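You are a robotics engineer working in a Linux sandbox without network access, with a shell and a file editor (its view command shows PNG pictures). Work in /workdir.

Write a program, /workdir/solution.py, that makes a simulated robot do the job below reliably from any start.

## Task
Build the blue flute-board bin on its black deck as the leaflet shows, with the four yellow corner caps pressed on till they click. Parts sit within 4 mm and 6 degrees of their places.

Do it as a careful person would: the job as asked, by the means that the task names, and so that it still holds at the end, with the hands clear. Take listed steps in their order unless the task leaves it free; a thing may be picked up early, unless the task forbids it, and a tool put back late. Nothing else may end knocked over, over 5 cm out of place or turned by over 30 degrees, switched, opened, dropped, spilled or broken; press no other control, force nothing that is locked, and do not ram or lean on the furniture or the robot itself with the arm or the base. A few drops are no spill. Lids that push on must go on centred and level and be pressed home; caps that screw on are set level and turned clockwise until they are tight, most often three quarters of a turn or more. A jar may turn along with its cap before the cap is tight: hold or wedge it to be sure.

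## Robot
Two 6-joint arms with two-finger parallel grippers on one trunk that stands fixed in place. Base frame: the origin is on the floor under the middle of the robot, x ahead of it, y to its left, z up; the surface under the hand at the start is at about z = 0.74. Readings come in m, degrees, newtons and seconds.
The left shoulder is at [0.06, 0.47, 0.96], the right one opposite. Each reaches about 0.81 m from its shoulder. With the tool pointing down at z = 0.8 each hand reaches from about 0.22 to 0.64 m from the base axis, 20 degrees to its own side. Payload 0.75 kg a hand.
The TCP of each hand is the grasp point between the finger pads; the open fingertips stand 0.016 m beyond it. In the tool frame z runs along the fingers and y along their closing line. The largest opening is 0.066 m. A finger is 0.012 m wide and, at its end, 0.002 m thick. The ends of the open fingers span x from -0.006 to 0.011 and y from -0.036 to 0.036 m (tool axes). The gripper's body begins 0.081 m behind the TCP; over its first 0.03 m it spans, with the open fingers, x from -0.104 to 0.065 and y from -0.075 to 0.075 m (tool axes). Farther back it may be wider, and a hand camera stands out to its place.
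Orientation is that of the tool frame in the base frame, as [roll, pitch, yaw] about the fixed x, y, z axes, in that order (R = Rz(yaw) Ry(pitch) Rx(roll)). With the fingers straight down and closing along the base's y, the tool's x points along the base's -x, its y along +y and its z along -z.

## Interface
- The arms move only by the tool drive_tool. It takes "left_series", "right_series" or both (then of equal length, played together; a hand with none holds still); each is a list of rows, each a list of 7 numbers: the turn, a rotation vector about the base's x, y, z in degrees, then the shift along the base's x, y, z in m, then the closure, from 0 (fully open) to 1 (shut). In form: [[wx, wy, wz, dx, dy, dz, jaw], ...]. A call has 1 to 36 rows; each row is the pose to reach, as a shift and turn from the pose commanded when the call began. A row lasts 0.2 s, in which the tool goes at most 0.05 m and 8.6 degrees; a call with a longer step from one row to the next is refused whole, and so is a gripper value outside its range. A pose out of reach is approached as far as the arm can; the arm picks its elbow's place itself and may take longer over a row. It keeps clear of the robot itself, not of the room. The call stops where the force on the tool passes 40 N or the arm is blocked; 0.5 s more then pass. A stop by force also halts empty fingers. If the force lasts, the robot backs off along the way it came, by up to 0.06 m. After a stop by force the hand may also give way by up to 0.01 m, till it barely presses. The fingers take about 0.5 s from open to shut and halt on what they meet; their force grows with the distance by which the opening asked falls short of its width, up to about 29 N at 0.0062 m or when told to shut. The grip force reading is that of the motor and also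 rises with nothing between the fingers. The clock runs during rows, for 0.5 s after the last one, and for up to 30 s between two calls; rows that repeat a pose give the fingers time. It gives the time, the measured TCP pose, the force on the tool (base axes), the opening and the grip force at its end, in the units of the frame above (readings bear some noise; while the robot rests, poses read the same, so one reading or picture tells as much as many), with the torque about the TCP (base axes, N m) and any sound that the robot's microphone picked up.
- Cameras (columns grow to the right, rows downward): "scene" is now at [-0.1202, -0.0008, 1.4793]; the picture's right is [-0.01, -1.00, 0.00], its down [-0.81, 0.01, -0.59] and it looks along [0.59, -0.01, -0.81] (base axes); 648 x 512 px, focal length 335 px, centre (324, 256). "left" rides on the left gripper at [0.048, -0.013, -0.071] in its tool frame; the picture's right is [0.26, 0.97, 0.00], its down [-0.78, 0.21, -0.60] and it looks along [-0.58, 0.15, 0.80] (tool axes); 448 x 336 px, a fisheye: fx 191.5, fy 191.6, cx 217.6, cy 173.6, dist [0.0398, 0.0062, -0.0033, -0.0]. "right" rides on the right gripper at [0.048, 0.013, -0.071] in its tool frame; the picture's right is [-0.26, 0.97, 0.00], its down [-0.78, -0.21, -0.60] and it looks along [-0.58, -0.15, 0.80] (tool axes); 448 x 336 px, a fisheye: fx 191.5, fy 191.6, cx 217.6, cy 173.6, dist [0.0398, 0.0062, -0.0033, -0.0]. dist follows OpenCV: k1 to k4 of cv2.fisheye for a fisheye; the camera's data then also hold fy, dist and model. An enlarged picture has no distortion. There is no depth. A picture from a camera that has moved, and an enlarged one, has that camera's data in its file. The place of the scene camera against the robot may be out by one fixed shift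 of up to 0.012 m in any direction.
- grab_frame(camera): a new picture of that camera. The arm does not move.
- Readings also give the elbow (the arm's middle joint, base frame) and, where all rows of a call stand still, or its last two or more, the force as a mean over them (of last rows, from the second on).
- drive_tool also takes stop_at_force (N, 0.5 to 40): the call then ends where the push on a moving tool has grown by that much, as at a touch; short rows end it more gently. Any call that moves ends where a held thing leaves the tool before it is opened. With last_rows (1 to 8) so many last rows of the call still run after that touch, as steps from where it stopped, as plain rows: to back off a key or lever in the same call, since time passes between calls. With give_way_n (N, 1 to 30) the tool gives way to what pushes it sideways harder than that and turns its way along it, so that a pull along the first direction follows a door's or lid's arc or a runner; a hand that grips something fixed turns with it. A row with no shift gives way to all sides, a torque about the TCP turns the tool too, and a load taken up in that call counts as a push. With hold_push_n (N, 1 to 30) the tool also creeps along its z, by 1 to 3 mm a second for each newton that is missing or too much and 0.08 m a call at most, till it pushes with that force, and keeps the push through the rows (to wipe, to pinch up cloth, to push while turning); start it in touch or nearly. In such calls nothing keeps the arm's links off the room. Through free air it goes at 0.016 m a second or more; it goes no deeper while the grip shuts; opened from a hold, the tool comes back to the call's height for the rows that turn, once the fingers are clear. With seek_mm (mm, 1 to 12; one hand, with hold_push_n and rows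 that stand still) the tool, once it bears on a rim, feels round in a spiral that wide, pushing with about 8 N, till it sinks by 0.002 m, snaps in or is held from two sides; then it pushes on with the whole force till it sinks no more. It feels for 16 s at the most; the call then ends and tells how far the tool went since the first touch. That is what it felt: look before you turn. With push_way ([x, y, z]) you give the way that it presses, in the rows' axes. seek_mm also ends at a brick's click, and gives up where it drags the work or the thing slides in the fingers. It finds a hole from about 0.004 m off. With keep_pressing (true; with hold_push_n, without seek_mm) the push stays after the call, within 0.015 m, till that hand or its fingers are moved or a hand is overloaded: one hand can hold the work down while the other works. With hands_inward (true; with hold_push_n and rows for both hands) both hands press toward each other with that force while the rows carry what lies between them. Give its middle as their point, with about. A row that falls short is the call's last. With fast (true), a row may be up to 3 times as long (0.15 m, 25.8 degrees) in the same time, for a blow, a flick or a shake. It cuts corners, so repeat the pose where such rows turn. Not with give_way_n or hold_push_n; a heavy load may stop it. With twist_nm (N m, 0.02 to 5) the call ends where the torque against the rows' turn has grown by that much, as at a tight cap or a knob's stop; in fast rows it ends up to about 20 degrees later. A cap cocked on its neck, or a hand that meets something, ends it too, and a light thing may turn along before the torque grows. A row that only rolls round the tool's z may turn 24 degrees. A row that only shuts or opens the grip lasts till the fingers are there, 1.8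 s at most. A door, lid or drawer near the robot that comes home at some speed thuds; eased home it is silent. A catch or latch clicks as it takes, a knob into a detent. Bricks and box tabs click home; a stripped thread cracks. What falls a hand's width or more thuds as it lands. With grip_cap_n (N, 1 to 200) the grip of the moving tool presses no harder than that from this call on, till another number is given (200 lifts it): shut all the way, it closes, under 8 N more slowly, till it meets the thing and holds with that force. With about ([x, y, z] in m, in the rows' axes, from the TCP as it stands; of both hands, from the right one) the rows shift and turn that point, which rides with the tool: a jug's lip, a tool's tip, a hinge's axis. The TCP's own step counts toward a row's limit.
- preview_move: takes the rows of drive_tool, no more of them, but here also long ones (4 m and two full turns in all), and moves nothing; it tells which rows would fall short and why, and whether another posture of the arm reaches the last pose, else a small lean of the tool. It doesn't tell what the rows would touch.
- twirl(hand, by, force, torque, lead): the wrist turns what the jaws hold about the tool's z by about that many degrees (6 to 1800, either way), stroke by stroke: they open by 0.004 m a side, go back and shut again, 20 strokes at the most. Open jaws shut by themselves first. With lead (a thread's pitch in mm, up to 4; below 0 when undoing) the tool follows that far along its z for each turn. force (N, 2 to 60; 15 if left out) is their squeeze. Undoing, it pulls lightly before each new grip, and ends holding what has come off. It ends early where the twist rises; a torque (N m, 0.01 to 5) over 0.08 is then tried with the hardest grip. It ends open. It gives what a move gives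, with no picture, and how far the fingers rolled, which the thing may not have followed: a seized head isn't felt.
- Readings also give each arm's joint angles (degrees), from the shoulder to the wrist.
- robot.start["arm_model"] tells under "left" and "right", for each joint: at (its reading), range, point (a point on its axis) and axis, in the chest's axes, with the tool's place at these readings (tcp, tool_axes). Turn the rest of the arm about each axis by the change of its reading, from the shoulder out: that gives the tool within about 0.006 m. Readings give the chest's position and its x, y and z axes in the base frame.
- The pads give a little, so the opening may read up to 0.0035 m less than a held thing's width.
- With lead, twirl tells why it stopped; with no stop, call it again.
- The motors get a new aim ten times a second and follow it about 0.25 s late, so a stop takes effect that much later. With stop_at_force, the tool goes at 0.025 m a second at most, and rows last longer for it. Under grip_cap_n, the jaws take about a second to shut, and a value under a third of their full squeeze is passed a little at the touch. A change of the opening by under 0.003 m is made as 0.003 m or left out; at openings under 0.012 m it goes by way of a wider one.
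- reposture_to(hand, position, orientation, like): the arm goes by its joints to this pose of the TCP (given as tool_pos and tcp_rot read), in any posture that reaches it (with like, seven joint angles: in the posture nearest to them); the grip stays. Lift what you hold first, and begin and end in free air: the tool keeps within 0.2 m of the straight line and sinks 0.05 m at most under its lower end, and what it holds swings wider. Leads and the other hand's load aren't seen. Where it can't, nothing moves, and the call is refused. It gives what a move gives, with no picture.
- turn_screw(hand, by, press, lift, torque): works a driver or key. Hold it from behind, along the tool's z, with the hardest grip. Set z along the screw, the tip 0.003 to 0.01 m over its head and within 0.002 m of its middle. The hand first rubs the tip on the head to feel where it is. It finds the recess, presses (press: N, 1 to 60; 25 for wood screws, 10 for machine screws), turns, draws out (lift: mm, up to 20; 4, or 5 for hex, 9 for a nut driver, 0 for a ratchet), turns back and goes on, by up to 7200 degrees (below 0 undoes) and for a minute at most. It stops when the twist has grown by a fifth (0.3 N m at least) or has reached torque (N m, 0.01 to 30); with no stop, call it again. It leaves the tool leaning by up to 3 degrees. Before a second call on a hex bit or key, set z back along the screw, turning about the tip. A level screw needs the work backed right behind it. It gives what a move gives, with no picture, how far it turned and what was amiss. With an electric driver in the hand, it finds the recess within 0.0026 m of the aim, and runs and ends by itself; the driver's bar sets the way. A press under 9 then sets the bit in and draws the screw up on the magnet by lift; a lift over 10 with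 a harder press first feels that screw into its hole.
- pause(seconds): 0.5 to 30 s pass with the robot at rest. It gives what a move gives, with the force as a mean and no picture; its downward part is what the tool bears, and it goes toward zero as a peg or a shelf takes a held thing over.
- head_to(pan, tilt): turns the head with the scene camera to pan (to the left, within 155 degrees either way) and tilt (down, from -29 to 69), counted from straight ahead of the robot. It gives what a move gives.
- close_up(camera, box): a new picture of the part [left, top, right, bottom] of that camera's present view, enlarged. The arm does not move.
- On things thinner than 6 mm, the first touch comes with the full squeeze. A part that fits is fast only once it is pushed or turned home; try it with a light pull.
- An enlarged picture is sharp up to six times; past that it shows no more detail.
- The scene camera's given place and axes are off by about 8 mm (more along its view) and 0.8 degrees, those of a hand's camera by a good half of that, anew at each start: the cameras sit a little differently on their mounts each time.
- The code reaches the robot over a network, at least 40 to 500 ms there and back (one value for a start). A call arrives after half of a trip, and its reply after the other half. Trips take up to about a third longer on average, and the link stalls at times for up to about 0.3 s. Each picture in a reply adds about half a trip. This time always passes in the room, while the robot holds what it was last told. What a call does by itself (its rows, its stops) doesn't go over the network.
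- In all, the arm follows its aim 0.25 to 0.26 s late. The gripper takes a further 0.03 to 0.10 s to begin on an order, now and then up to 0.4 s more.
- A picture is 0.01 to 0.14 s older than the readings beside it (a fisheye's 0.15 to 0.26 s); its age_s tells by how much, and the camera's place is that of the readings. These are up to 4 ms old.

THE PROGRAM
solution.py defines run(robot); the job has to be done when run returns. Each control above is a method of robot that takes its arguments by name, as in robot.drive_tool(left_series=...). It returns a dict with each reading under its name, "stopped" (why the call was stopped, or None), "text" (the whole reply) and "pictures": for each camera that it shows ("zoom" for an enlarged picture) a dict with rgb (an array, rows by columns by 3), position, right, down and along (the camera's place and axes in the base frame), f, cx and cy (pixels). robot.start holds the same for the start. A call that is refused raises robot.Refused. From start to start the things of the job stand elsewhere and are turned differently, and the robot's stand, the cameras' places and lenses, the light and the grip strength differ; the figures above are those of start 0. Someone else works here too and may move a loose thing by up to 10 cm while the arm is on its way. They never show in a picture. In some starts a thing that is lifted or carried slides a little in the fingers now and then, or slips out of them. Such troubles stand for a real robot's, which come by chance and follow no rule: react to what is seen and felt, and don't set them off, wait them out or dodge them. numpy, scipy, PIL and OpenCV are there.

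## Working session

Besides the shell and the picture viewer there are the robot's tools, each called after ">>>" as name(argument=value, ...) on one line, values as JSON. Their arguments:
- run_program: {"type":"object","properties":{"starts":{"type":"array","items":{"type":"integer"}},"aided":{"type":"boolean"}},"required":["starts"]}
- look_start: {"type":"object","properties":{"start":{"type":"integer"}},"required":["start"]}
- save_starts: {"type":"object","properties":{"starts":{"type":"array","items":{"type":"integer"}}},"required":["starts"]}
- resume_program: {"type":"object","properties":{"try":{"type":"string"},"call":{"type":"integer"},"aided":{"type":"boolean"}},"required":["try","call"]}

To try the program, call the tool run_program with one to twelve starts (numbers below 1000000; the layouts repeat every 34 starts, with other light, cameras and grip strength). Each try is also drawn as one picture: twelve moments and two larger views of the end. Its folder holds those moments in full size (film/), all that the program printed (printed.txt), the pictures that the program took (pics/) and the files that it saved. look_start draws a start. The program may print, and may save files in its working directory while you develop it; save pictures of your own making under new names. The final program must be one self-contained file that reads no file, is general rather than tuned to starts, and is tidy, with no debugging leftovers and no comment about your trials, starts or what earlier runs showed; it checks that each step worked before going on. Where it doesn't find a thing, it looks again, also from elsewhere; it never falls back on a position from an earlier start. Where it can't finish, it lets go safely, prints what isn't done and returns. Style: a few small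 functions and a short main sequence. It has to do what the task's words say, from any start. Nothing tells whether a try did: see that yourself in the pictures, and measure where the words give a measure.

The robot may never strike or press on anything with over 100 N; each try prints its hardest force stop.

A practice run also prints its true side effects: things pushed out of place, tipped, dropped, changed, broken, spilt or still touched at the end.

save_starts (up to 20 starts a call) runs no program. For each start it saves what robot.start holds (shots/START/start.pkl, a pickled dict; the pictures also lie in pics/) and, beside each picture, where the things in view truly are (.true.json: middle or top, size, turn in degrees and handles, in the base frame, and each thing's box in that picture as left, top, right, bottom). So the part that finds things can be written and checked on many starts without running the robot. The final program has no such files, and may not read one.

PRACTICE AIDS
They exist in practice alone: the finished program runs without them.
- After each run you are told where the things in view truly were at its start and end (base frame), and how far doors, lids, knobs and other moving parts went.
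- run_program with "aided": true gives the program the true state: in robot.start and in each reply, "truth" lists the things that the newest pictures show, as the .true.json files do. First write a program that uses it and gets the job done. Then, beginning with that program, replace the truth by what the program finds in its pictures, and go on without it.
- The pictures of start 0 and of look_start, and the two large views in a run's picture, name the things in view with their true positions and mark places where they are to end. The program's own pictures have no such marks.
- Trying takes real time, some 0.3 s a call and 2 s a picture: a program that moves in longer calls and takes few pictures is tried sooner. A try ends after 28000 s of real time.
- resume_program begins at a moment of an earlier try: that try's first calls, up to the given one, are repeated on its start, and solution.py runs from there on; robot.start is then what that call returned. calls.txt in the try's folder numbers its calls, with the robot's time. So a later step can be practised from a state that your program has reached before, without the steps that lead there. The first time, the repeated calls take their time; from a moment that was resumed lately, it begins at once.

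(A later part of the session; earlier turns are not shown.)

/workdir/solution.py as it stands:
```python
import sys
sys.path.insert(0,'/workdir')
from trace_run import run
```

```bash
cd /workdir && ls && ls runs | tail -20 && wc -l src/*.py && cat lg.sh res.sh build.sh
```

```text
__pycache__
an1.py
an2.py
an3.py
an4.py
an5.py
an6.py
an7.py
bench.py
build.sh
cal1.py
cal2.py
cal3.py
collect.py
dbg.py
dev.py
dimfit.py
e1.py
ed.py
ex1.py
ex2.py
exp1.py
kin0.py
lay.py
lg.sh
meas.py
mont.py
off.py
ov.py
pics
plot.py
rackfit.py
res.sh
runs
sh1.py
shk.py
shots
sl.py
sol.py
solution.py
src
st.py
standfit.py
start0
t1.py
t10.py
t11.py
t12.py
t13.py
t14.py
t15.py
t2.py
t3.py
t4.py
t5.py
t6.py
t7.py
t8.py
t9.py
topview.py
trace_run.py
v
vis0.py
xp.py
029_start9
030_start17
031_start12
031_start15
031_start4
031_start7
031_start8
031_start9
032_start6
033_start6
034_start39
034_start44
034_start45
034_start47
034_start48
034_start50
034_start52
034_start53
034_start6
034_start8
  207 src/a_geometry.py
  206 src/b_vision.py
  234 src/c_arms.py
   66 src/d_parts.py
   36 src/e_maps.py
  163 src/f_survey.py
  189 src/g_planning.py
  247 src/h_handling.py
   92 src/i_main.py
 1440 total
#!/bin/sh
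# lg.sh run from to [f]: log lines between calls; f keeps the fits
awk -F'[][ ]' -v a=$2 -v b=$3 '$2>=a && $2<=b' runs/$1*/log.txt | { [ -n "$4" ] && cat || grep -v 'fit#'; } | sed 's/^\[\([0-9]*\) [0-9]*s\] */\1 /; s/, / /g' | cut -c1-${W:-170}
#!/bin/sh
if [ -n "$1" ]; then printf "import sys\nsys.path.insert(0,'/workdir')\nimport trace_run\ndef run(robot): trace_run.run(robot,resume=('$1',$2))\n" > solution.py
else printf "import sys\nsys.path.insert(0,'/workdir')\nfrom trace_run import run\n" > solution.py; fi
cat src/*.py > sol.py
```

```bash
cd /workdir && cat src/a_geometry.py src/c_arms.py
```

```text
"""Builds the flute-board bin. Lengths are in millimetres and angles in degrees throughout."""
import itertools
from collections import namedtuple
from contextlib import suppress

import cv2
import numpy as np
from scipy.ndimage import maximum_filter1d
from scipy.sparse import csr_matrix
from scipy.sparse.csgraph import dijkstra
from scipy.spatial import ConvexHull, cKDTree
from scipy.spatial.transform import Rotation

inv, norm = np.linalg.inv, np.linalg.norm
TABLE = 740.0


class Trouble(Exception):
    """A step has not worked."""


# ---------------------------------------------------------------- poses

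def stack(*values):
    return np.stack(np.broadcast_arrays(*values), -1).astype(float)


def pose(place=(0, 0, 0), turn=(0, 0, 0)):
    """A 4x4 pose from a place and a rotation vector, or an array of them from arrays."""
    place, turn = np.broadcast_arrays(place, np.radians(turn))
    T = np.zeros((*place.shape[:-1], 4, 4))
    T[..., :3, :3] = Rotation.from_rotvec(turn.reshape(-1, 3).copy()).as_matrix().reshape(*turn.shape, 3)
    T[..., :3, 3], T[..., 3, 3] = place, 1
    return T


def shift(x=0.0, y=0.0, z=0.0):
    return pose(stack(x, y, z))


def spin(x=0.0, y=0.0, z=0.0):
    return pose(turn=stack(x, y, z))


def apply(T, points):
    return np.asarray(points, float) @ T[:3, :3].T + T[:3, 3]


def unit(vectors):
    return vectors / (norm(vectors, axis=-1, keepdims=True) + 1e-12)


def turn_between(A, B):
    """The rotation vector, in the base's axes, that takes pose A to pose B."""
    return Rotation.from_matrix(B[:3, :3] @ A[:3, :3].T).as_rotvec(degrees=True)


def heading(vector):
    return np.degrees(np.arctan2(vector[..., 1], vector[..., 0]))


def arccos(value):
    return np.degrees(np.arccos(np.clip(value, -1, 1)))


def placed(T, place):
    """The pose T, moved to another place."""
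    T = T.copy()
    T[..., :3, 3] = place
    return T


def on_table(x, y, yaw):
    return pose(stack(x, y, TABLE), stack(0, 0, yaw))


# ---------------------------------------------------------------- shapes

def box(x, y, z):
    return np.array(list(itertools.product(x, y, z)), float)


def lathe(profile, sides=20):
    angles = np.arange(sides) * 2 * np.pi / sides
    return np.array([[r * np.cos(a), r * np.sin(a), z] for r, z in profile for a in angles])


class Shape:
    """A union of convex pieces: `coloured` ones, `plain` ones that show only edges, and `bulk` that only hides things."""

    def __init__(self, coloured=(), plain=(), bulk=(), step=1.5):
        hulls = [ConvexHull(p) for p in [*coloured, *plain, *bulk]]
        self.planes = [np.unique(h.equations.round(6), axis=0) for h in hulls]
        self.pieces, self.coloured = [h.points for h in hulls], coloured
        self.corners = np.vstack(self.pieces)
        self.middle = (self.corners.min(0) + self.corners.max(0)) / 2
        self.radius = norm(self.corners - self.middle, axis=1).max()
        rows = np.array([[*row, k] for k in range(len(hulls) - len(bulk)) for row in self.edge_samples(hulls[k], step)])
        rows = rows.reshape(-1, 14)
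        for k, planes in enumerate(self.planes):
            for a, b in ((6, 9), (9, 6)):
                beside = rows[:, :3] + 0.2 * rows[:, a:a + 3] - 0.1 * rows[:, b:b + 3]
                rows = rows[((beside @ planes[:, :3].T + planes[:, 3]).max(1) > 0) | (rows[:, 13] == k)]
        self.points, self.tangents, self.face1, self.face2 = (rows[:, k:k + 3] for k in (0, 3, 6, 9))
        self.spacing, self.has_colour = rows[:, 12], rows[:, 13] < len(coloured)

    @staticmethod
    def edge_samples(hull, step):
        normals = hull.equations[:, :3]
        for i, j in np.ndindex(hull.neighbors.shape):
            other = hull.neighbors[i, j]
            if other > i and normals[i] @ normals[other] < 0.9999:
                a, b = hull.points[np.delete(hull.simplices[i], j)]
                count = max(1, round(norm(b - a) / step))
                for t in (np.arange(count) + 0.5) / count:
                    yield [*(a + (b - a) * t), *unit(b - a), *normals[i], *normals[other], norm(b - a) / count]

    def hides(self, eye, points):
        """Which of the points the shape hides from the eye."""
        rays = points - eye
        length = norm(rays, axis=1)
        along = np.clip(rays @ (self.middle - eye) / length ** 2, 0, 1)
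        near = np.flatnonzero(norm(eye + rays * along[:, None] - self.middle, axis=1) < self.radius)
        hidden = np.zeros(len(points), bool)
        for planes in self.planes if len(near) else ():
            slope = planes[:, :3] @ rays[near].T + 1e-9
            cut = -(planes[:, :3] @ eye + planes[:, 3] + 0.05)[:, None] / slope
            enter, leave = np.where(slope < 0, cut, 0).max(0), np.where(slope > 0, cut, 1).min(0)
            hidden[near] |= enter < np.minimum(leave, 1 - 0.3 / length[near])
        return hidden

    def skin(self, step):
        """Points spread over the faces."""
        points = box(*(np.linspace(a, b, int((b - a) / step) + 2) for a, b in zip(self.corners.min(0), self.corners.max(0))))
        depth = np.min([(points @ planes[:, :3].T + planes[:, 3]).max(1) for planes in self.planes], 0)
        return np.vstack([self.corners, points[(depth < 0.5) & (depth > -step)]])


def deck_shape():
    pieces = [box((-114.5, 114.5), (-84.5, 84.5), (0, 5.3))]
    for s in (1, -1):
        pieces += [box((-89.9, 89.9), (66.15 * s, 73.85 * s), (0, 27.5)),
                   box((96.15 * s, 103.85 * s), (-59.9, 59.9), (0, 27.5))]
    for sx, sy, s in itertools.product((1, -1), repeat=3):
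        rim = ((-14.5, 14.5), (10.1 * s, 14.5 * s))
        pieces += [box(*sides, (0, 28)) + [100 * sx, 70 * sy, 0] for sides in (rim, rim[::-1])]
    clips = [box((3.6 * sx, 5.2 * sx), (39.4 * sy, 66.2 * sy), (0, 26)) for sx in (1, -1) for sy in (1, -1)]
    return Shape(pieces + clips)


def post_shape():
    """The grooves face +x and +y."""
    shaft = (22, 112)
    return Shape([box((-10, 4.7), (-10, 4.7), shaft), box((-10, 10), (-10, -2.35), shaft),
                  box((-10, -2.35), (-10, 10), shaft), box((2.35, 10), (2.35, 10), shaft),
                  box((-9.75, 9.75), (-9.75, 9.75), (0, 22)), lathe([(3.9, 112), (3.9, 118), (2.8, 121)])], step=1)


def wall_shape(length, height):
    end = length / 2
    return Shape([np.vstack([box((-end, end), (-2, 2), (3, height)), box((3 - end, end - 3), (-2, 2), (0,))])])


def channel_shape():
    """Its sides mirror what is round it."""
    legs = [np.vstack([box((-89, 89), (2.3 * s, 6 * s), (3, 15)), box((-89, 89), (4.3 * s, 6 * s), (0,))]) for s in (1, -1)]
    return Shape([box((-89, 89), (-6, 6), (14, 16))], legs)


def rack_shape():
    ribs = [box((-59.7, 59.7), (y + 3 * s, y + 11.5 * s), (0, 22)) for y in range(-100, 101, 50) for s in (1, -1)]
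    return Shape([box((-59.7, 59.7), (-117, 117), (0, 7)), *ribs])


def finger_shape(side):
    tip = np.vstack([box((-2.4, 7.4), (0.1, 1.8), (16.2,)), box((-19.1, 16.6), (4.75, 22.3), (-30,))])
    root = np.vstack([box((-19.5, 18), (4.5, 23), (-29,)), box((-27, 29), (4, 28), (-40, -54))])
    slide = box((-27, 22), (4, 28), (-54, -70))
    return Shape([tip * [1, side, 1]], bulk=[root * [1, side, 1], slide * [1, side, 1]], step=1)


FINGERS = [finger_shape(1), finger_shape(-1)]
GRIPPER = Shape(bulk=[box((-40, 28), (-78, 78), (-97, -68)), box((-45, 30), (-30, 30), (-215, -97)),
                      box((-128, -45), (-25, 25), (-136, -90))])
HAND_CAMERA = Shape(bulk=[box((-12, 12), (-12, 12), (-22, 0))])
PLATFORM = Shape(bulk=[box((-300, 160), (-620, 620), (810, 850))])
LINK = Shape(bulk=[box((-38, 38), (-38, 38), (-25, 325))])


class Body:
    """Something with a pose, which may ride on another body."""

    def __init__(self, name, shape=None, colour=None, local=None, parent=None):
        self.name, self.shape, self.colour, self.parent = name, shape, colour, parent
        self.local = np.eye(4) if local is None else local

    @property
    def T(self):
        return self.parent.T @ self.local if self.parent else self.local

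    def ride_on(self, parent):
        self.local = inv(parent.T) @ self.T if parent else self.T
        self.parent = parent

    def rides_on(self, other):
        return self is other or (self.parent is not None and self.parent.rides_on(other))


# ---------------------------------------------------------------- arms

UPPER_ARM, FOREARM, HAND = 305.8, 300.0, 199.7
SAG = np.array([0, -1.52, -0.38, 0, -0.05, 0])
FRICTION = np.array([0.14, 1.22, 0.32, 0.18, 0.23, 0.18])
STIFFNESS = np.array([5.2, 5.2, 5.2, 2, 2, 2])  # N m for each degree
STRETCH = 597.0  # from shoulder to wrist
OPENING, CEILING = 66.0, TABLE + 150


def grip_pose(towards=0.0, lean=0.0):
    """Fingers down with the camera behind them as seen along the heading `towards`, leaning ahead by `lean`."""
    return spin(z=towards) @ spin(y=180 - lean)


class Arm:
    def __init__(self, rig, side):
        self.rig, self.side = rig, side
        self.shoulder = 1000 * (np.array(rig.reply['chest position']) + rig.reply['arm_model'][side]['point'][1])
        self.error, self.closure = np.eye(4), 0.0
        self.learnt, self.command, self.anchored = np.zeros((2, 6)), None, False
        self.hand = Body(side + ' hand', GRIPPER, 'black')
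        self.grip = Body('grip', parent=self.hand)
        self.fingers = [Body('finger', shape, 'finger', parent=self.hand) for shape in FINGERS]
        self.links = [Body('link', LINK, 'black'), Body('link', LINK, 'black')]
        self.update(rig.reply)
        self.camera = Camera(side, rig.reply['pictures'][side], self.hand)
        self.solids = [*self.links, self.hand, *self.fingers, Body('camera', HAND_CAMERA, 'black', parent=self.camera)]

    def update(self, reply):
        turn = Rotation.from_euler('xyz', reply[self.side + '_tcp_rot'], degrees=True).as_rotvec(degrees=True)
        self.reading = pose(1000 * np.array(reply[self.side + '_tool_pos']), turn)
        self.joints = self.inverse(self.reading)
        self.opening = 1000 * reply[self.side + '_opening']
        self.force = np.array(reply[self.side + '_ft_force'])
        self.hand.local = self.corrected(self.reading, self.error)
        for finger, side in zip(self.fingers, (1, -1)):
            finger.local = shift(y=side * self.opening / 2)
        self.links[0].local, self.links[1].local = self.forward(self.joints)[:2]

    def forward(self, q):
        """Poses of the upper arm, the forearm and the tool."""
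        turns = spin(y=q * [0, 1, 1, 0, 1, 0], z=q * [1, 0, 0, 1, 0, 1])
        upper = placed(turns[0] @ turns[1], self.shoulder)
        fore = placed(upper @ turns[2], apply(upper, (0, 0, UPPER_ARM)))
        wrist = placed(fore @ turns[3] @ turns[4] @ turns[5], apply(fore, (0, 0, FOREARM)))
        return upper, fore, placed(wrist, apply(wrist, (0, 0, HAND)))

    def wrist(self, T):
        return T[..., :3, 3] - HAND * T[..., :3, 2] - self.shoulder

    def inverse(self, T):
        wrist = self.wrist(T)
        span = norm(wrist, axis=-1)
        bend = arccos((span ** 2 - UPPER_ARM ** 2 - FOREARM ** 2) / (2 * UPPER_ARM * FOREARM))
        rise = arccos(wrist[..., 2] / span) - arccos((span ** 2 + UPPER_ARM ** 2 - FOREARM ** 2) / (2 * UPPER_ARM * span))
        R = spin(y=-rise - bend) @ spin(z=-heading(wrist)) @ T
        return stack(heading(wrist), rise, bend, heading(R[..., 2]), arccos(R[..., 2, 2]), heading(R[..., 2, :2] * [-1, 1]))

    def own_axes(self, T):
        return pose(T[..., :3, 3], stack(0, 0, heading(T[..., :3, 3] - self.shoulder)))

    def corrected(self, T, error):
        """Applies an error of the readings, which is kept in axes that turn with the arm."""
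        axes = self.own_axes(T)
        return axes @ error @ inv(axes) @ T

    def learn(self):
        """Takes the hand's fitted pose as the truth behind the present reading."""
        axes = self.own_axes(self.reading)
        self.error = inv(axes) @ self.hand.local @ inv(self.reading) @ axes

    def joints_for(self, T):
        """Joint angles that put the hand at T, leaning it where the arm is too short."""
        aim = self.corrected(T, inv(self.error))
        aim = aim @ inv(self.corrected(aim, self.error)) @ T
        out = aim[:3, 3] - self.shoulder
        lean = arccos(aim[:3, 2] @ unit(out)) - arccos((out @ out + HAND ** 2 - STRETCH ** 2) / (2 * HAND * norm(out)))
        return self.inverse(placed(pose(turn=unit(np.cross(aim[:3, 2], out)) * max(lean, 0)) @ aim, aim[:3, 3]))

    def line(self, T, speed):
        """Joint angles, row by row, that take the tool straight to T."""
        start, end = self.joints, self.joints_for(T)
        steps = [self.forward(q)[2] for q in np.linspace(start, end, 9)]
        a, b = steps[0][:3, 3], steps[-1][:3, 3]
        turn = 8 * max(norm(turn_between(A, B)) for A, B in zip(steps, steps[1:]))
        count = int(max(norm(b - a) / speed, turn / min(6.5, speed / 2))) + 1
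        return [self.inverse(placed(self.forward(start + (end - start) * t)[2], a + (b - a) * t))
                for t in np.linspace(0, 1, count + 1)[1:]]

    def clear(self, T):
        """T, raised so that the hand and what it holds pass over everything."""
        points = apply(T @ inv(self.hand.T), corners_of(*self.solids[2:], *self.rig.on(self.grip)))
        return shift(z=max(0, CEILING - points[:, 2].min())) @ T

    def swing(self, T):
        """Joint angles, row by row, that turn evenly to T; the shoulder lifts where the hand would dip."""
        end = self.joints_for(T)
        path = np.linspace(self.joints, end, int(norm((end - self.joints) * [2, 2, 1.5, 1, 1, 1]) / 9) + 2)[1:]
        for q in path:
            tool = self.corrected(self.forward(q)[2], self.error)
            q[1] -= np.degrees((self.clear(tool) - tool)[2, 3] / norm(tool[:3, 3] - self.shoulder))
        return path

    def trail(self, q, way):
        """By how much each joint stays behind its command as it turns that way."""
        weight = np.ones(6)
        weight[1] = (UPPER_ARM * np.sin(np.radians(q[1])) + FOREARM * np.sin(np.radians(q[1] + q[2]))) / 500
        return (SAG + way * FRICTION) * weight + self.learnt[0] + way * self.learnt[1]

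    def play(self, commands):
        """Commands one set of joint angles after the other; tells whether all were played."""
        for first in range(0, len(commands), 30):
            poses = [self.forward(q)[2] for q in commands[first:first + 30]]
            rows = [[*turn_between(self.command, T), *(T - self.command)[:3, 3] / 1000, self.closure] for T in poses]
            reply = self.rig.drive(**{self.side + '_series': rows + rows[-1:]}, fast=True)
            self.command = poses[-1]
            if reply['stopped'] or 'out of reach' in reply['text']:
                self.command, self.anchored = self.forward(self.joints + SAG)[2], False
                return False
        return True

    def follow(self, path, free=True):
        """Leads each joint along the path by what it trails; in `free` air it learns how much that is."""
        self.learnt *= self.anchored * np.exp(-norm((self.forward(path[-1])[2] - self.reading)[:3, 3]) / 300)
        lead, last, way, commands = self.inverse(self.command) - self.joints, self.joints, np.zeros(6), []
        for q in path:
            moving = abs(q - last) > 0.04
            way, last = np.where(moving, np.sign(q - last), way), np.where(moving, q, last)
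            commands.append(q + np.where(way, self.trail(q, way), lead))
        if self.play(commands) and free:
            self.learnt = np.clip(self.learnt + (path[-1] - self.joints) * [0.35 * abs(way), 0.25 * way], -1, 1)
        if free and norm((self.forward(path[-1])[2] - self.reading)[:3, 3]) > 40:
            raise Trouble(f'the {self.side} arm is held up')

    def move(self, T, speed=40, free=True):
        self.follow(self.line(T, speed), free)

    def press(self, force):
        """Pushes straight down with that force through the joints' springs, then eases off."""
        heights = np.array([self.forward(self.joints + step)[2][2, 3] for step in np.eye(7, 6) / 10])
        levers = np.degrees(heights[6] - heights[:6]) / 100
        lead, slack = self.inverse(self.command) - self.joints, self.joints + self.trail(self.joints, np.clip(levers * 20, -1, 1))
        if self.play([slack + part * force * levers / STIFFNESS for part in (0.2, 0.4, 0.6, 0.8, 1, 1)]):
            self.play([self.joints + lead])

    def anchor(self):
        """Commands the present pose outright, which is needed at the start and after a stop."""
        if not self.anchored:
            self.command = self.forward(self.joints + SAG)[2]
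            angles = Rotation.from_matrix(self.command[:3, :3]).as_euler('xyz', degrees=True)
            self.rig.take(self.rig.robot.reposture_to(
                hand=self.side, position=list(self.command[:3, 3] / 1000), orientation=list(angles)))
            self.anchored = True

    def settle(self, T, within=1.5, tries=4):
        """Moves to T and corrects till the tool is that near it."""
        for _ in range(tries):
            self.move(T, 15)
            if norm(self.hand.T[:3, 3] - T[:3, 3]) < within and norm(turn_between(self.hand.T, T)) < 1:
                break

    def open_to(self, width):
        self.closure = float(np.clip(1 - width / OPENING, 0, 1))
        self.rig.drive(**{self.side + '_series': [[0, 0, 0, 0, 0, 0, self.closure]] * 2})


class Rig:
    """The robot with its cameras, and the things it knows of."""

    def __init__(self, robot):
        self.robot, self.reply, self.things = robot, robot.start, []
        self.floor, self.room, self.clicked, self.failed = None, None, False, []
        self.platform = Body('platform', PLATFORM, 'black')
        self.scene = Camera('scene', robot.start['pictures']['scene'])
        self.arms = self.left, self.right = Arm(self, 'left'), Arm(self, 'right')

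    def take(self, reply):
        self.reply, self.clicked = reply, self.clicked or any(sound in reply['text'] for sound in ('click', 'snap'))
        for arm in self.arms:
            arm.update(reply)
        return reply

    def drive(self, **arguments):
        return self.take(self.robot.drive_tool(**arguments))

    def all(self, kind):
        return [thing for thing in self.things if thing.kind is kind]

    def seated(self, kind):
        return [part for part in self.all(kind) if part.seat is not None]

    @property
    def deck(self):
        return self.all(DECK)[0]

    def holder(self, thing):
        return next((arm for arm in self.arms if thing.parent is arm.grip), None)

    def on(self, base):
        """The things that ride on the base, after the base itself."""
        return sorted((thing for thing in self.things if thing.rides_on(base)), key=lambda thing: thing is not base)

    def loose(self):
        return [thing for thing in self.things if thing.kind.holds and not thing.parent]

    def solids(self):
        return [*self.things, self.platform, *self.left.solids, *self.right.solids]

    def picture(self, camera, points=None, margin=12):
        """A new picture: the whole view, or an enlargement round the points."""
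        if points is None:
            return Picture(camera, self.robot.grab_frame(camera=camera.name)['pictures'][camera.name])
        size = camera.first.size
        pixels = np.clip(camera.first.project(points), 0, size)
        shape = size / size[0] if camera is self.scene else np.ones(2)
        half = shape * np.clip(((np.ptp(pixels, axis=0) / 2 + margin) / shape).max(), size[0] / 12, size[1] / 2 - 1)
        middle = np.clip((pixels.min(0) + pixels.max(0)) / 2, half, size - half)
        corners = [int(v) for v in (*(middle - half), *(middle + half))]
        return Picture(camera, self.robot.close_up(camera=camera.name, box=corners)['pictures']['zoom'])

    def fit(self, pictures, bodies, free, reach=0):
        matches = fit(pictures, bodies, free, self.solids(), reach)
        self.accept({})
        return matches

    def accept(self, poses):
        """Gives the bodies these poses, and learns from the hands' poses how far their readings are out."""
        for body, local in poses.items():
            body.local = local
        for arm in self.arms:
            arm.learn()
```

```bash
cd /workdir && cat src/d_parts.py src/e_maps.py src/g_planning.py
```

```text
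# ---------------------------------------------------------------- the parts

def grasps(height, headings, leans, offsets=(0,), aside=0):
    """Poses of the tool on a part, each with what it costs: the first lean and the first offset are best."""
    return [(spin(z=towards) @ shift(offset, aside, height) @ grip_pose(0, lean),
             abs(lean - leans[0]) / 15 + abs(offset - offsets[0]) / 30)
            for towards, lean, offset in itertools.product(headings, leans, offsets)]


def pinches(headings, leans, offsets=(0,)):
    """Grasps of a low part between the very ends of the fingers."""
    return [(shift(z=3 * abs(grasp[2, 0])) @ grasp @ shift(-2.5, 0, -10), cost)
            for grasp, cost in grasps(9, headings, leans, offsets)]


class Kind:
    """A kind of thing. `width` is what the jaws close on, `holds` are for carrying it and `handles` for dragging
    the deck by it, `gates` are the heights over its seat where it enters something, and `twins` how many of its turns are alike."""

    def __init__(self, name, shape, colour, width=0.0, holds=(), handles=(), gates=(), twins=1, tilts=(0,)):
        self.name, self.shape, self.colour, self.width = name, shape, colour, width
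        self.holds, self.handles, self.gates, self.tilts = holds, handles, gates, tilts
        self.twins = spin(z=np.arange(twins) * 360 / twins)
        self.foot = shape.corners[shape.corners[:, 2] < 1]


ALONG, ACROSS, TILTS = (0, 180), (90, 270), (0, 6, -6, 12, -12, 18, -18, 26, -26)
SILLS = [grasp for side in (1, -1) for grasp in grasps(27, ALONG, (10, 30, 45), (-50,), 70 * side)
         + grasps(27, ACROSS, (10, 30, 45), (-25,), 100 * side)]
DECK = Kind('deck', deck_shape(), 'black', 7.7, handles=SILLS, twins=2)
STAND = Kind('stand', Shape([box((-110, 110), (-30, 30), (0, 24))]), 'brown')
RACK = Kind('rack', rack_shape(), 'brown')
POST = Kind('post', post_shape(), 'grey', 20, grasps(100, ALONG + ACROSS, (10, 0, 20, 30, 45, 60, 70)),
            grasps(100, ALONG + ACROSS, (10, 40)), gates=[23])
LONG_WALL = Kind('long wall', wall_shape(189, 87), 'blue', 4, grasps(81, ALONG, (10, 0, 20, 30), (0, -20, -40)),
                 grasps(81, ALONG, (10, 30), (-35,)), gates=[90], twins=2, tilts=TILTS)
SHORT_WALL = Kind('short wall', wall_shape(129, 89.5), 'blue', 4, grasps(84, ALONG, (10, 0, 20, 30), (0, -15)),
                  grasps(84, ALONG, (10, 30), (-10,)), gates=[90], twins=2, tilts=TILTS)
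DIVIDER = Kind('divider', SHORT_WALL.shape, 'blue', 4, SHORT_WALL.holds, gates=[110, 22], twins=2, tilts=TILTS)
CHANNEL = Kind('channel', channel_shape(), 'grey', 12,
               pinches(ALONG, (10, 0, 20, 30, 40, -15), (-10, 10, -35)), gates=[16], twins=2, tilts=TILTS)
CAP = Kind('cap', Shape([lathe([(15, 0), (15, 13), (12, 16)], 32)], step=1), 'yellow', 30,
           pinches(range(0, 360, 30), (10, 0, 20, 30, 40, 48, -12, -25)), gates=[9], twins=12)

CORNERS = shift([-100, 100, 100, -100], [-70, -70, 70, 70]) @ spin(z=[0, 90, 180, 270])
STEPS = [(POST, CORNERS @ shift(z=5.9)),
         (LONG_WALL, shift(0, [-70, 70], 28)),
         (SHORT_WALL, shift([-100, 100], 0, 28) @ spin(z=90)),
         (DIVIDER, shift([0], 0, 5.9) @ spin(z=90)),
         (CHANNEL, shift(0, [-70, 70], 102)),
         (CAP, CORNERS @ shift(z=117.9))]
LOADS = {STAND: [(POST, shift(x, 0, 6)) for x in (-82.5, -27.5, 27.5, 82.5)],
         RACK: list(zip([DIVIDER, SHORT_WALL, SHORT_WALL, LONG_WALL, LONG_WALL], shift(0, range(-100, 101, 50), 8)))}
COUNTS = {RACK: 1, DECK: 1, STAND: 1, CAP: 4, CHANNEL: 2}


class Thing(Body):
    def __init__(self, kind, local=None, parent=None):
        super().__init__(kind.name, kind.shape, kind.colour, local, parent)
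        self.kind, self.seat = kind, None


def corners_of(*bodies):
    return np.vstack([apply(body.T, body.shape.corners) for body in bodies])


# ---------------------------------------------------------------- maps of the table

CELL, MAP_CORNER, MAP_SHAPE = 2.0, np.array([60, -700]), (720, 480)  # rows run along y, columns along x


def cells(points):
    return np.int32((points[..., :2] - MAP_CORNER) / CELL + 0.5)


def read(chart, points):
    column, row = np.moveaxis(cells(points), -1, 0)
    return chart[row.clip(0, MAP_SHAPE[0] - 1), column.clip(0, MAP_SHAPE[1] - 1)]


def spread(poses, points):
    """The points as they lie under each of the poses."""
    return points @ np.swapaxes(poses[..., :3, :3], -1, -2) + poses[..., None, :3, 3]


def grown(chart, by):
    size = 2 * int(by / CELL) + 1
    return cv2.dilate(chart.astype(np.float32), cv2.getStructuringElement(cv2.MORPH_ELLIPSE, (size, size)))


def distances(mask):
    return CELL * cv2.distanceTransform(np.uint8(~mask), cv2.DIST_L2, 5).clip(0, 500)


def relief(things):
    """How high the things stand over each cell, with a margin round them."""
    heights = np.zeros(MAP_SHAPE, np.float32)
    for piece in sorted((apply(t.T, piece) for t in things for piece in t.shape.pieces), key=lambda p: p[:, 2].max()):
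        cv2.fillConvexPoly(heights, cv2.convexHull(cells(piece)), piece[:, 2].max() - TABLE)
    return grown(heights, 4)


# ---------------------------------------------------------------- planning

FINGER_SKIN = FINGERS[0].skin(10)
GRIPPER_SKIN = np.vstack([GRIPPER.skin(14) * [1.08, 1.04, 1] + [0, 0, 4], box((36, 50, 68), (-28, -10, 10, 28), (-63, -95))])
GRIP_COST = 3.0
Way = namedtuple('Way', 'arm part grasp seat cost tilt', defaults=[0])


def has_room(poses, kind, heights):
    """Whether the gripper, open for that kind of part, stays above the relief at each pose."""
    finger = FINGER_SKIN + [0, kind.width / 2 + 10, 0]
    points = spread(np.float32(poses), np.float32(np.vstack([finger, finger * [1, -1, 1], GRIPPER_SKIN])))
    return (points[..., 2] - TABLE > read(heights, points)).all(-1)


def strain(arm, poses, exact=False):
    """What each pose costs the arm; infinite where it is out of reach. `exact` work needs a bent elbow and wrist."""
    costs, near = np.full(len(poses), np.inf), norm(arm.wrist(poses), axis=1) < 640
    if near.any():
        aims = arm.corrected(poses[near], inv(arm.error))
        span, (_, rise, _, roll, pitch, twist) = norm(arm.wrist(aims), axis=1), abs(arm.inverse(aims)).T
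        cost = (1 + 3 * exact) * (2 * ramp(span, 555, 595) ** 2 + ramp(pitch, 40, 18) ** 2 + 2 * ramp(rise, 74, 80) ** 2)
        cost += ramp(span, 390, 250) + ramp(roll, 45, 110) + 2 * ramp(twist, 80, 150)
        fine = (span > 160) & (span < 595) & (rise < 80) & (pitch > 18) & (pitch < 118) & (roll < 110) & (twist < 150)
        costs[near] = np.where(fine, cost, np.inf)
    return costs


def surroundings(rig, *without):
    """The relief of all that is not on the deck."""
    return np.maximum(rig.room, relief(t for t in rig.things if not (t.rides_on(rig.deck) or rig.holder(t) or t in without)))


def tilted(grasp, angle, height):
    """A grasp, tilted sideways about the line along the part at that height and raised as much as a fingertip dips."""
    return shift(z=height + np.abs(angle) / 4) @ spin(x=angle) @ shift(z=-height) @ grasp


def grudge(arm, grasp):
    """An extra cost for a grasp that has just led to trouble."""
    return 2 * sum(way.arm is arm and way.grasp is grasp for way in arm.rig.failed)


def picks(rig, part):
    """The arms and grasps that can take a part, the deck aside; each with the tilt sideways that suits it best."""
    if rig.holder(part):
        return [Way(rig.holder(part), part, inv(part.T) @ rig.holder(part).hand.T, None, 0)]
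    kind, heights, found = part.kind, surroundings(rig, part), []
    for arm, (grasp, cost) in itertools.product(rig.arms, kind.holds):
        poses = part.T @ tilted(grasp, kind.tilts, grasp[2, 3])
        costs = np.where(has_room(poses, kind, heights), cost + strain(arm, poses) + np.abs(kind.tilts) / 4, np.inf)
        if costs.min() < np.inf:
            found.append(Way(arm, part, grasp, None, costs.min() + grudge(arm, grasp), kind.tilts[costs.argmin()]))
    return found


def ways_to(rig, kind, seats):
    """All ways to take a part of that kind and set it in one of the seats."""
    parts = [t for t in rig.all(kind) if t.seat is None]
    parts = [t for t in parts if rig.holder(t)] or [t for t in parts if t.parent is rig.deck] or parts
    places, built = np.concatenate([seat @ kind.twins for seat in seats]), relief(rig.on(rig.deck))
    return [way._replace(seat=seat) for part in parts for way in picks(rig, part)
            for seat in places[has_room(rig.deck.T @ places @ way.grasp, kind, built)]]


def costs_with(ways, decks):
    """What each way costs with the deck at each of the poses."""
    known = {}
    for way in ways:
        tool = way.seat @ shift(z=way.part.kind.gates[0]) @ way.grasp
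        key = way.arm, (tool.round(2) + 0.0).tobytes()
        if key not in known:
            known[key] = np.float32(strain(way.arm, decks @ tool, exact=True))
        yield way.cost + known[key]


def best_way(rig, ways, deck, margin=0):
    """The cheapest way that has room both at the part and at its seat with the deck at that pose, and its cost."""
    costs = np.ravel(list(costs_with(ways, deck[None])))
    built, around = grown(relief(rig.on(rig.deck)), margin), grown(surroundings(rig), margin)
    for k in np.argsort(costs)[:np.isfinite(costs).sum()]:
        way = ways[k]
        if (has_room(deck @ way.seat @ way.grasp, way.part.kind, around)
                and has_room(rig.deck.T @ inv(deck) @ way.part.T @ way.grasp, way.part.kind, built)):
            return way, costs[k]
    return None, np.inf


def gaps(poses, points, mask):
    """How far the points stay from the mask under each pose."""
    chart = distances(mask)
    return np.concatenate([read(chart, spread(some, points)).min(1) for some in np.array_split(poses, 20)])


def footprint(kind):
    low, high = kind.shape.corners.min(0), kind.shape.corners.max(0)
    return box(*(np.linspace(low[k], high[k], int((high - low)[k] / 22) + 2) for k in (0, 1)), (0,))


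def deck_poses(rig):
    """The deck's present pose and all others that have room, with a price for coming near other things."""
    own, points = relief([rig.deck]) > 0, footprint(DECK)
    fixed = relief(rig.on(*rig.all(STAND)) + rig.on(*rig.all(RACK))) > 0
    barred = fixed | (grown(rig.floor | own, 16) == 0) | (rig.room > 0)
    poses = on_table(*box(range(210, 700, 18), range(-400, 450, 18), range(0, 360, 9)).T)
    poses = poses[read(distances(barred), poses[:, :3, 3]) > 85]
    poses = np.concatenate([[rig.deck.T], poses[gaps(poses, points, barred) > 7]])
    to_fixed, to_loose = gaps(poses, points, barred), gaps(poses, points, relief(rig.loose()) > 0)
    return poses, 1.5 * ramp(to_fixed, 30, 5) + ramp(to_loose, 30, 5) + 6 * (to_loose < 5)


def handles(rig):
    """The ways to take hold of the deck, by a sill or by a part that is in it."""
    found = []
    for part in rig.on(rig.deck):
        heights = relief(t for t in rig.on(rig.deck) if t is not part)
        for grasp, cost in part.kind.handles:
            tool = part.T @ grasp
            if has_room(tool, part.kind, heights) and read(heights, tool[:3, 3]) < tool[2, 3] - TABLE:
                found += [Way(arm, part, grasp, inv(rig.deck.T) @ part.T, cost + 2 * grudge(arm, grasp))
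                          for arm in rig.arms if not rig.on(arm.grip)]
    return found


def drag_graph(rig, poses, prices, holds):
    """Nodes are the deck's poses, first at rest and then once for each handle; links take hold, drag or let go."""
    count, around, links = len(poses), surroundings(rig), []
    marks = np.hstack([poses[:, :2, 3], 120 * poses[:, :2, 0]])
    pairs = cKDTree(marks).query_pairs(28, output_type='ndarray')
    a, b = np.vstack([pairs, pairs[:, ::-1]]).T
    lengths = norm(marks[a] - marks[b], axis=1) / 200
    for k, way in enumerate(holds, 1):
        tools = poses @ way.seat @ way.grasp
        costs = strain(way.arm, tools)
        for some in np.array_split(np.flatnonzero(np.isfinite(costs)), 10):
            costs[some[~has_room(tools[some], way.part.kind, around)]] = np.inf
        fine = np.isfinite(costs)
        nodes, steps = np.flatnonzero(fine), fine[a] & fine[b]
        links += [(GRIP_COST + (way.cost + costs[nodes]) / 2, nodes, k * count + nodes),
                  (0.01 + prices[nodes], k * count + nodes, nodes),
                  (lengths[steps] * (1 + 3 * prices + costs)[b[steps]], k * count + a[steps], k * count + b[steps])]
    weights, sources, targets = (np.concatenate(column) for column in zip(*links))
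    return csr_matrix((weights, (sources, targets)), shape=[count * (len(holds) + 1)] * 2)


def best_drag(rig, ways):
    """The handle and path of the first drag toward the best pose for the open seats; none if the deck is there."""
    (poses, prices), holds = deck_poses(rig), handles(rig)
    efforts, before = dijkstra(drag_graph(rig, poses, prices, holds), indices=0, return_predecessors=True)
    goals = np.flatnonzero(np.isfinite(efforts[:len(poses)]))
    goals = goals[::len(goals) // 2500 + 1]
    by_seat = {}
    for way, costs in zip(ways, costs_with(ways, poses[goals])):
        key = tuple(way.seat[:3, 3].round())
        by_seat[key] = np.minimum(by_seat.get(key, np.inf), costs)
    costs = np.array(list(by_seat.values()))
    totals = efforts[goals] + costs.min(0) + np.minimum(costs - np.nan_to_num(costs.min(0)), GRIP_COST).sum(0)
    for node in goals[np.argsort(totals)[:min(300, np.isfinite(totals).sum())]]:
        if best_way(rig, ways, poses[node], 10 * (node > 0))[0]:
            trail = []
            while node > 0:
                trail, node = [divmod(node, len(poses))] + trail, before[node]
            first = list(itertools.takewhile(lambda step: step[0], trail))
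            return (holds[first[0][0] - 1], poses[[step[1] for step in first]]) if first else (None, None)
    raise Trouble('the deck cannot be brought within reach')


def way_aside(rig, part, path):
    """A way to lay a small part down well away from the deck's path and from all other things."""
    busy = (surroundings(rig, part) > 0) | ~rig.floor
    busy[tuple(cells(spread(path, footprint(DECK))).reshape(-1, 2).T[::-1])] = True
    spots = on_table(*box(range(220, 700, 20), range(-640, 660, 20), range(0, 360, 30)).T)
    room = gaps(spots, footprint(part.kind), busy)
    spots, prices = spots[room > 15], (4 * ramp(room, 60, 15) + 4 * ramp(abs(spots[:, 1, 3]), 450, 100))[room > 15]
    built, around = relief(rig.on(rig.deck)), np.maximum(surroundings(rig, part), relief(rig.on(rig.deck)))
    for way in sorted(picks(rig, part), key=lambda way: way.cost):
        costs = prices + strain(way.arm, spots @ way.grasp)
        for spot in spots[np.argsort(costs)[:min(50, np.isfinite(costs).sum())]]:
            if has_room(part.T @ way.grasp, part.kind, built) and has_room(spot @ way.grasp, part.kind, around):
                return way._replace(seat=spot)
    return None


def in_the_way(rig, path):
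    """The small parts that the deck would push on its path."""
    points = spread(path, footprint(DECK))
    return [part for part in rig.loose() if read(relief([part]), points).any()]
```

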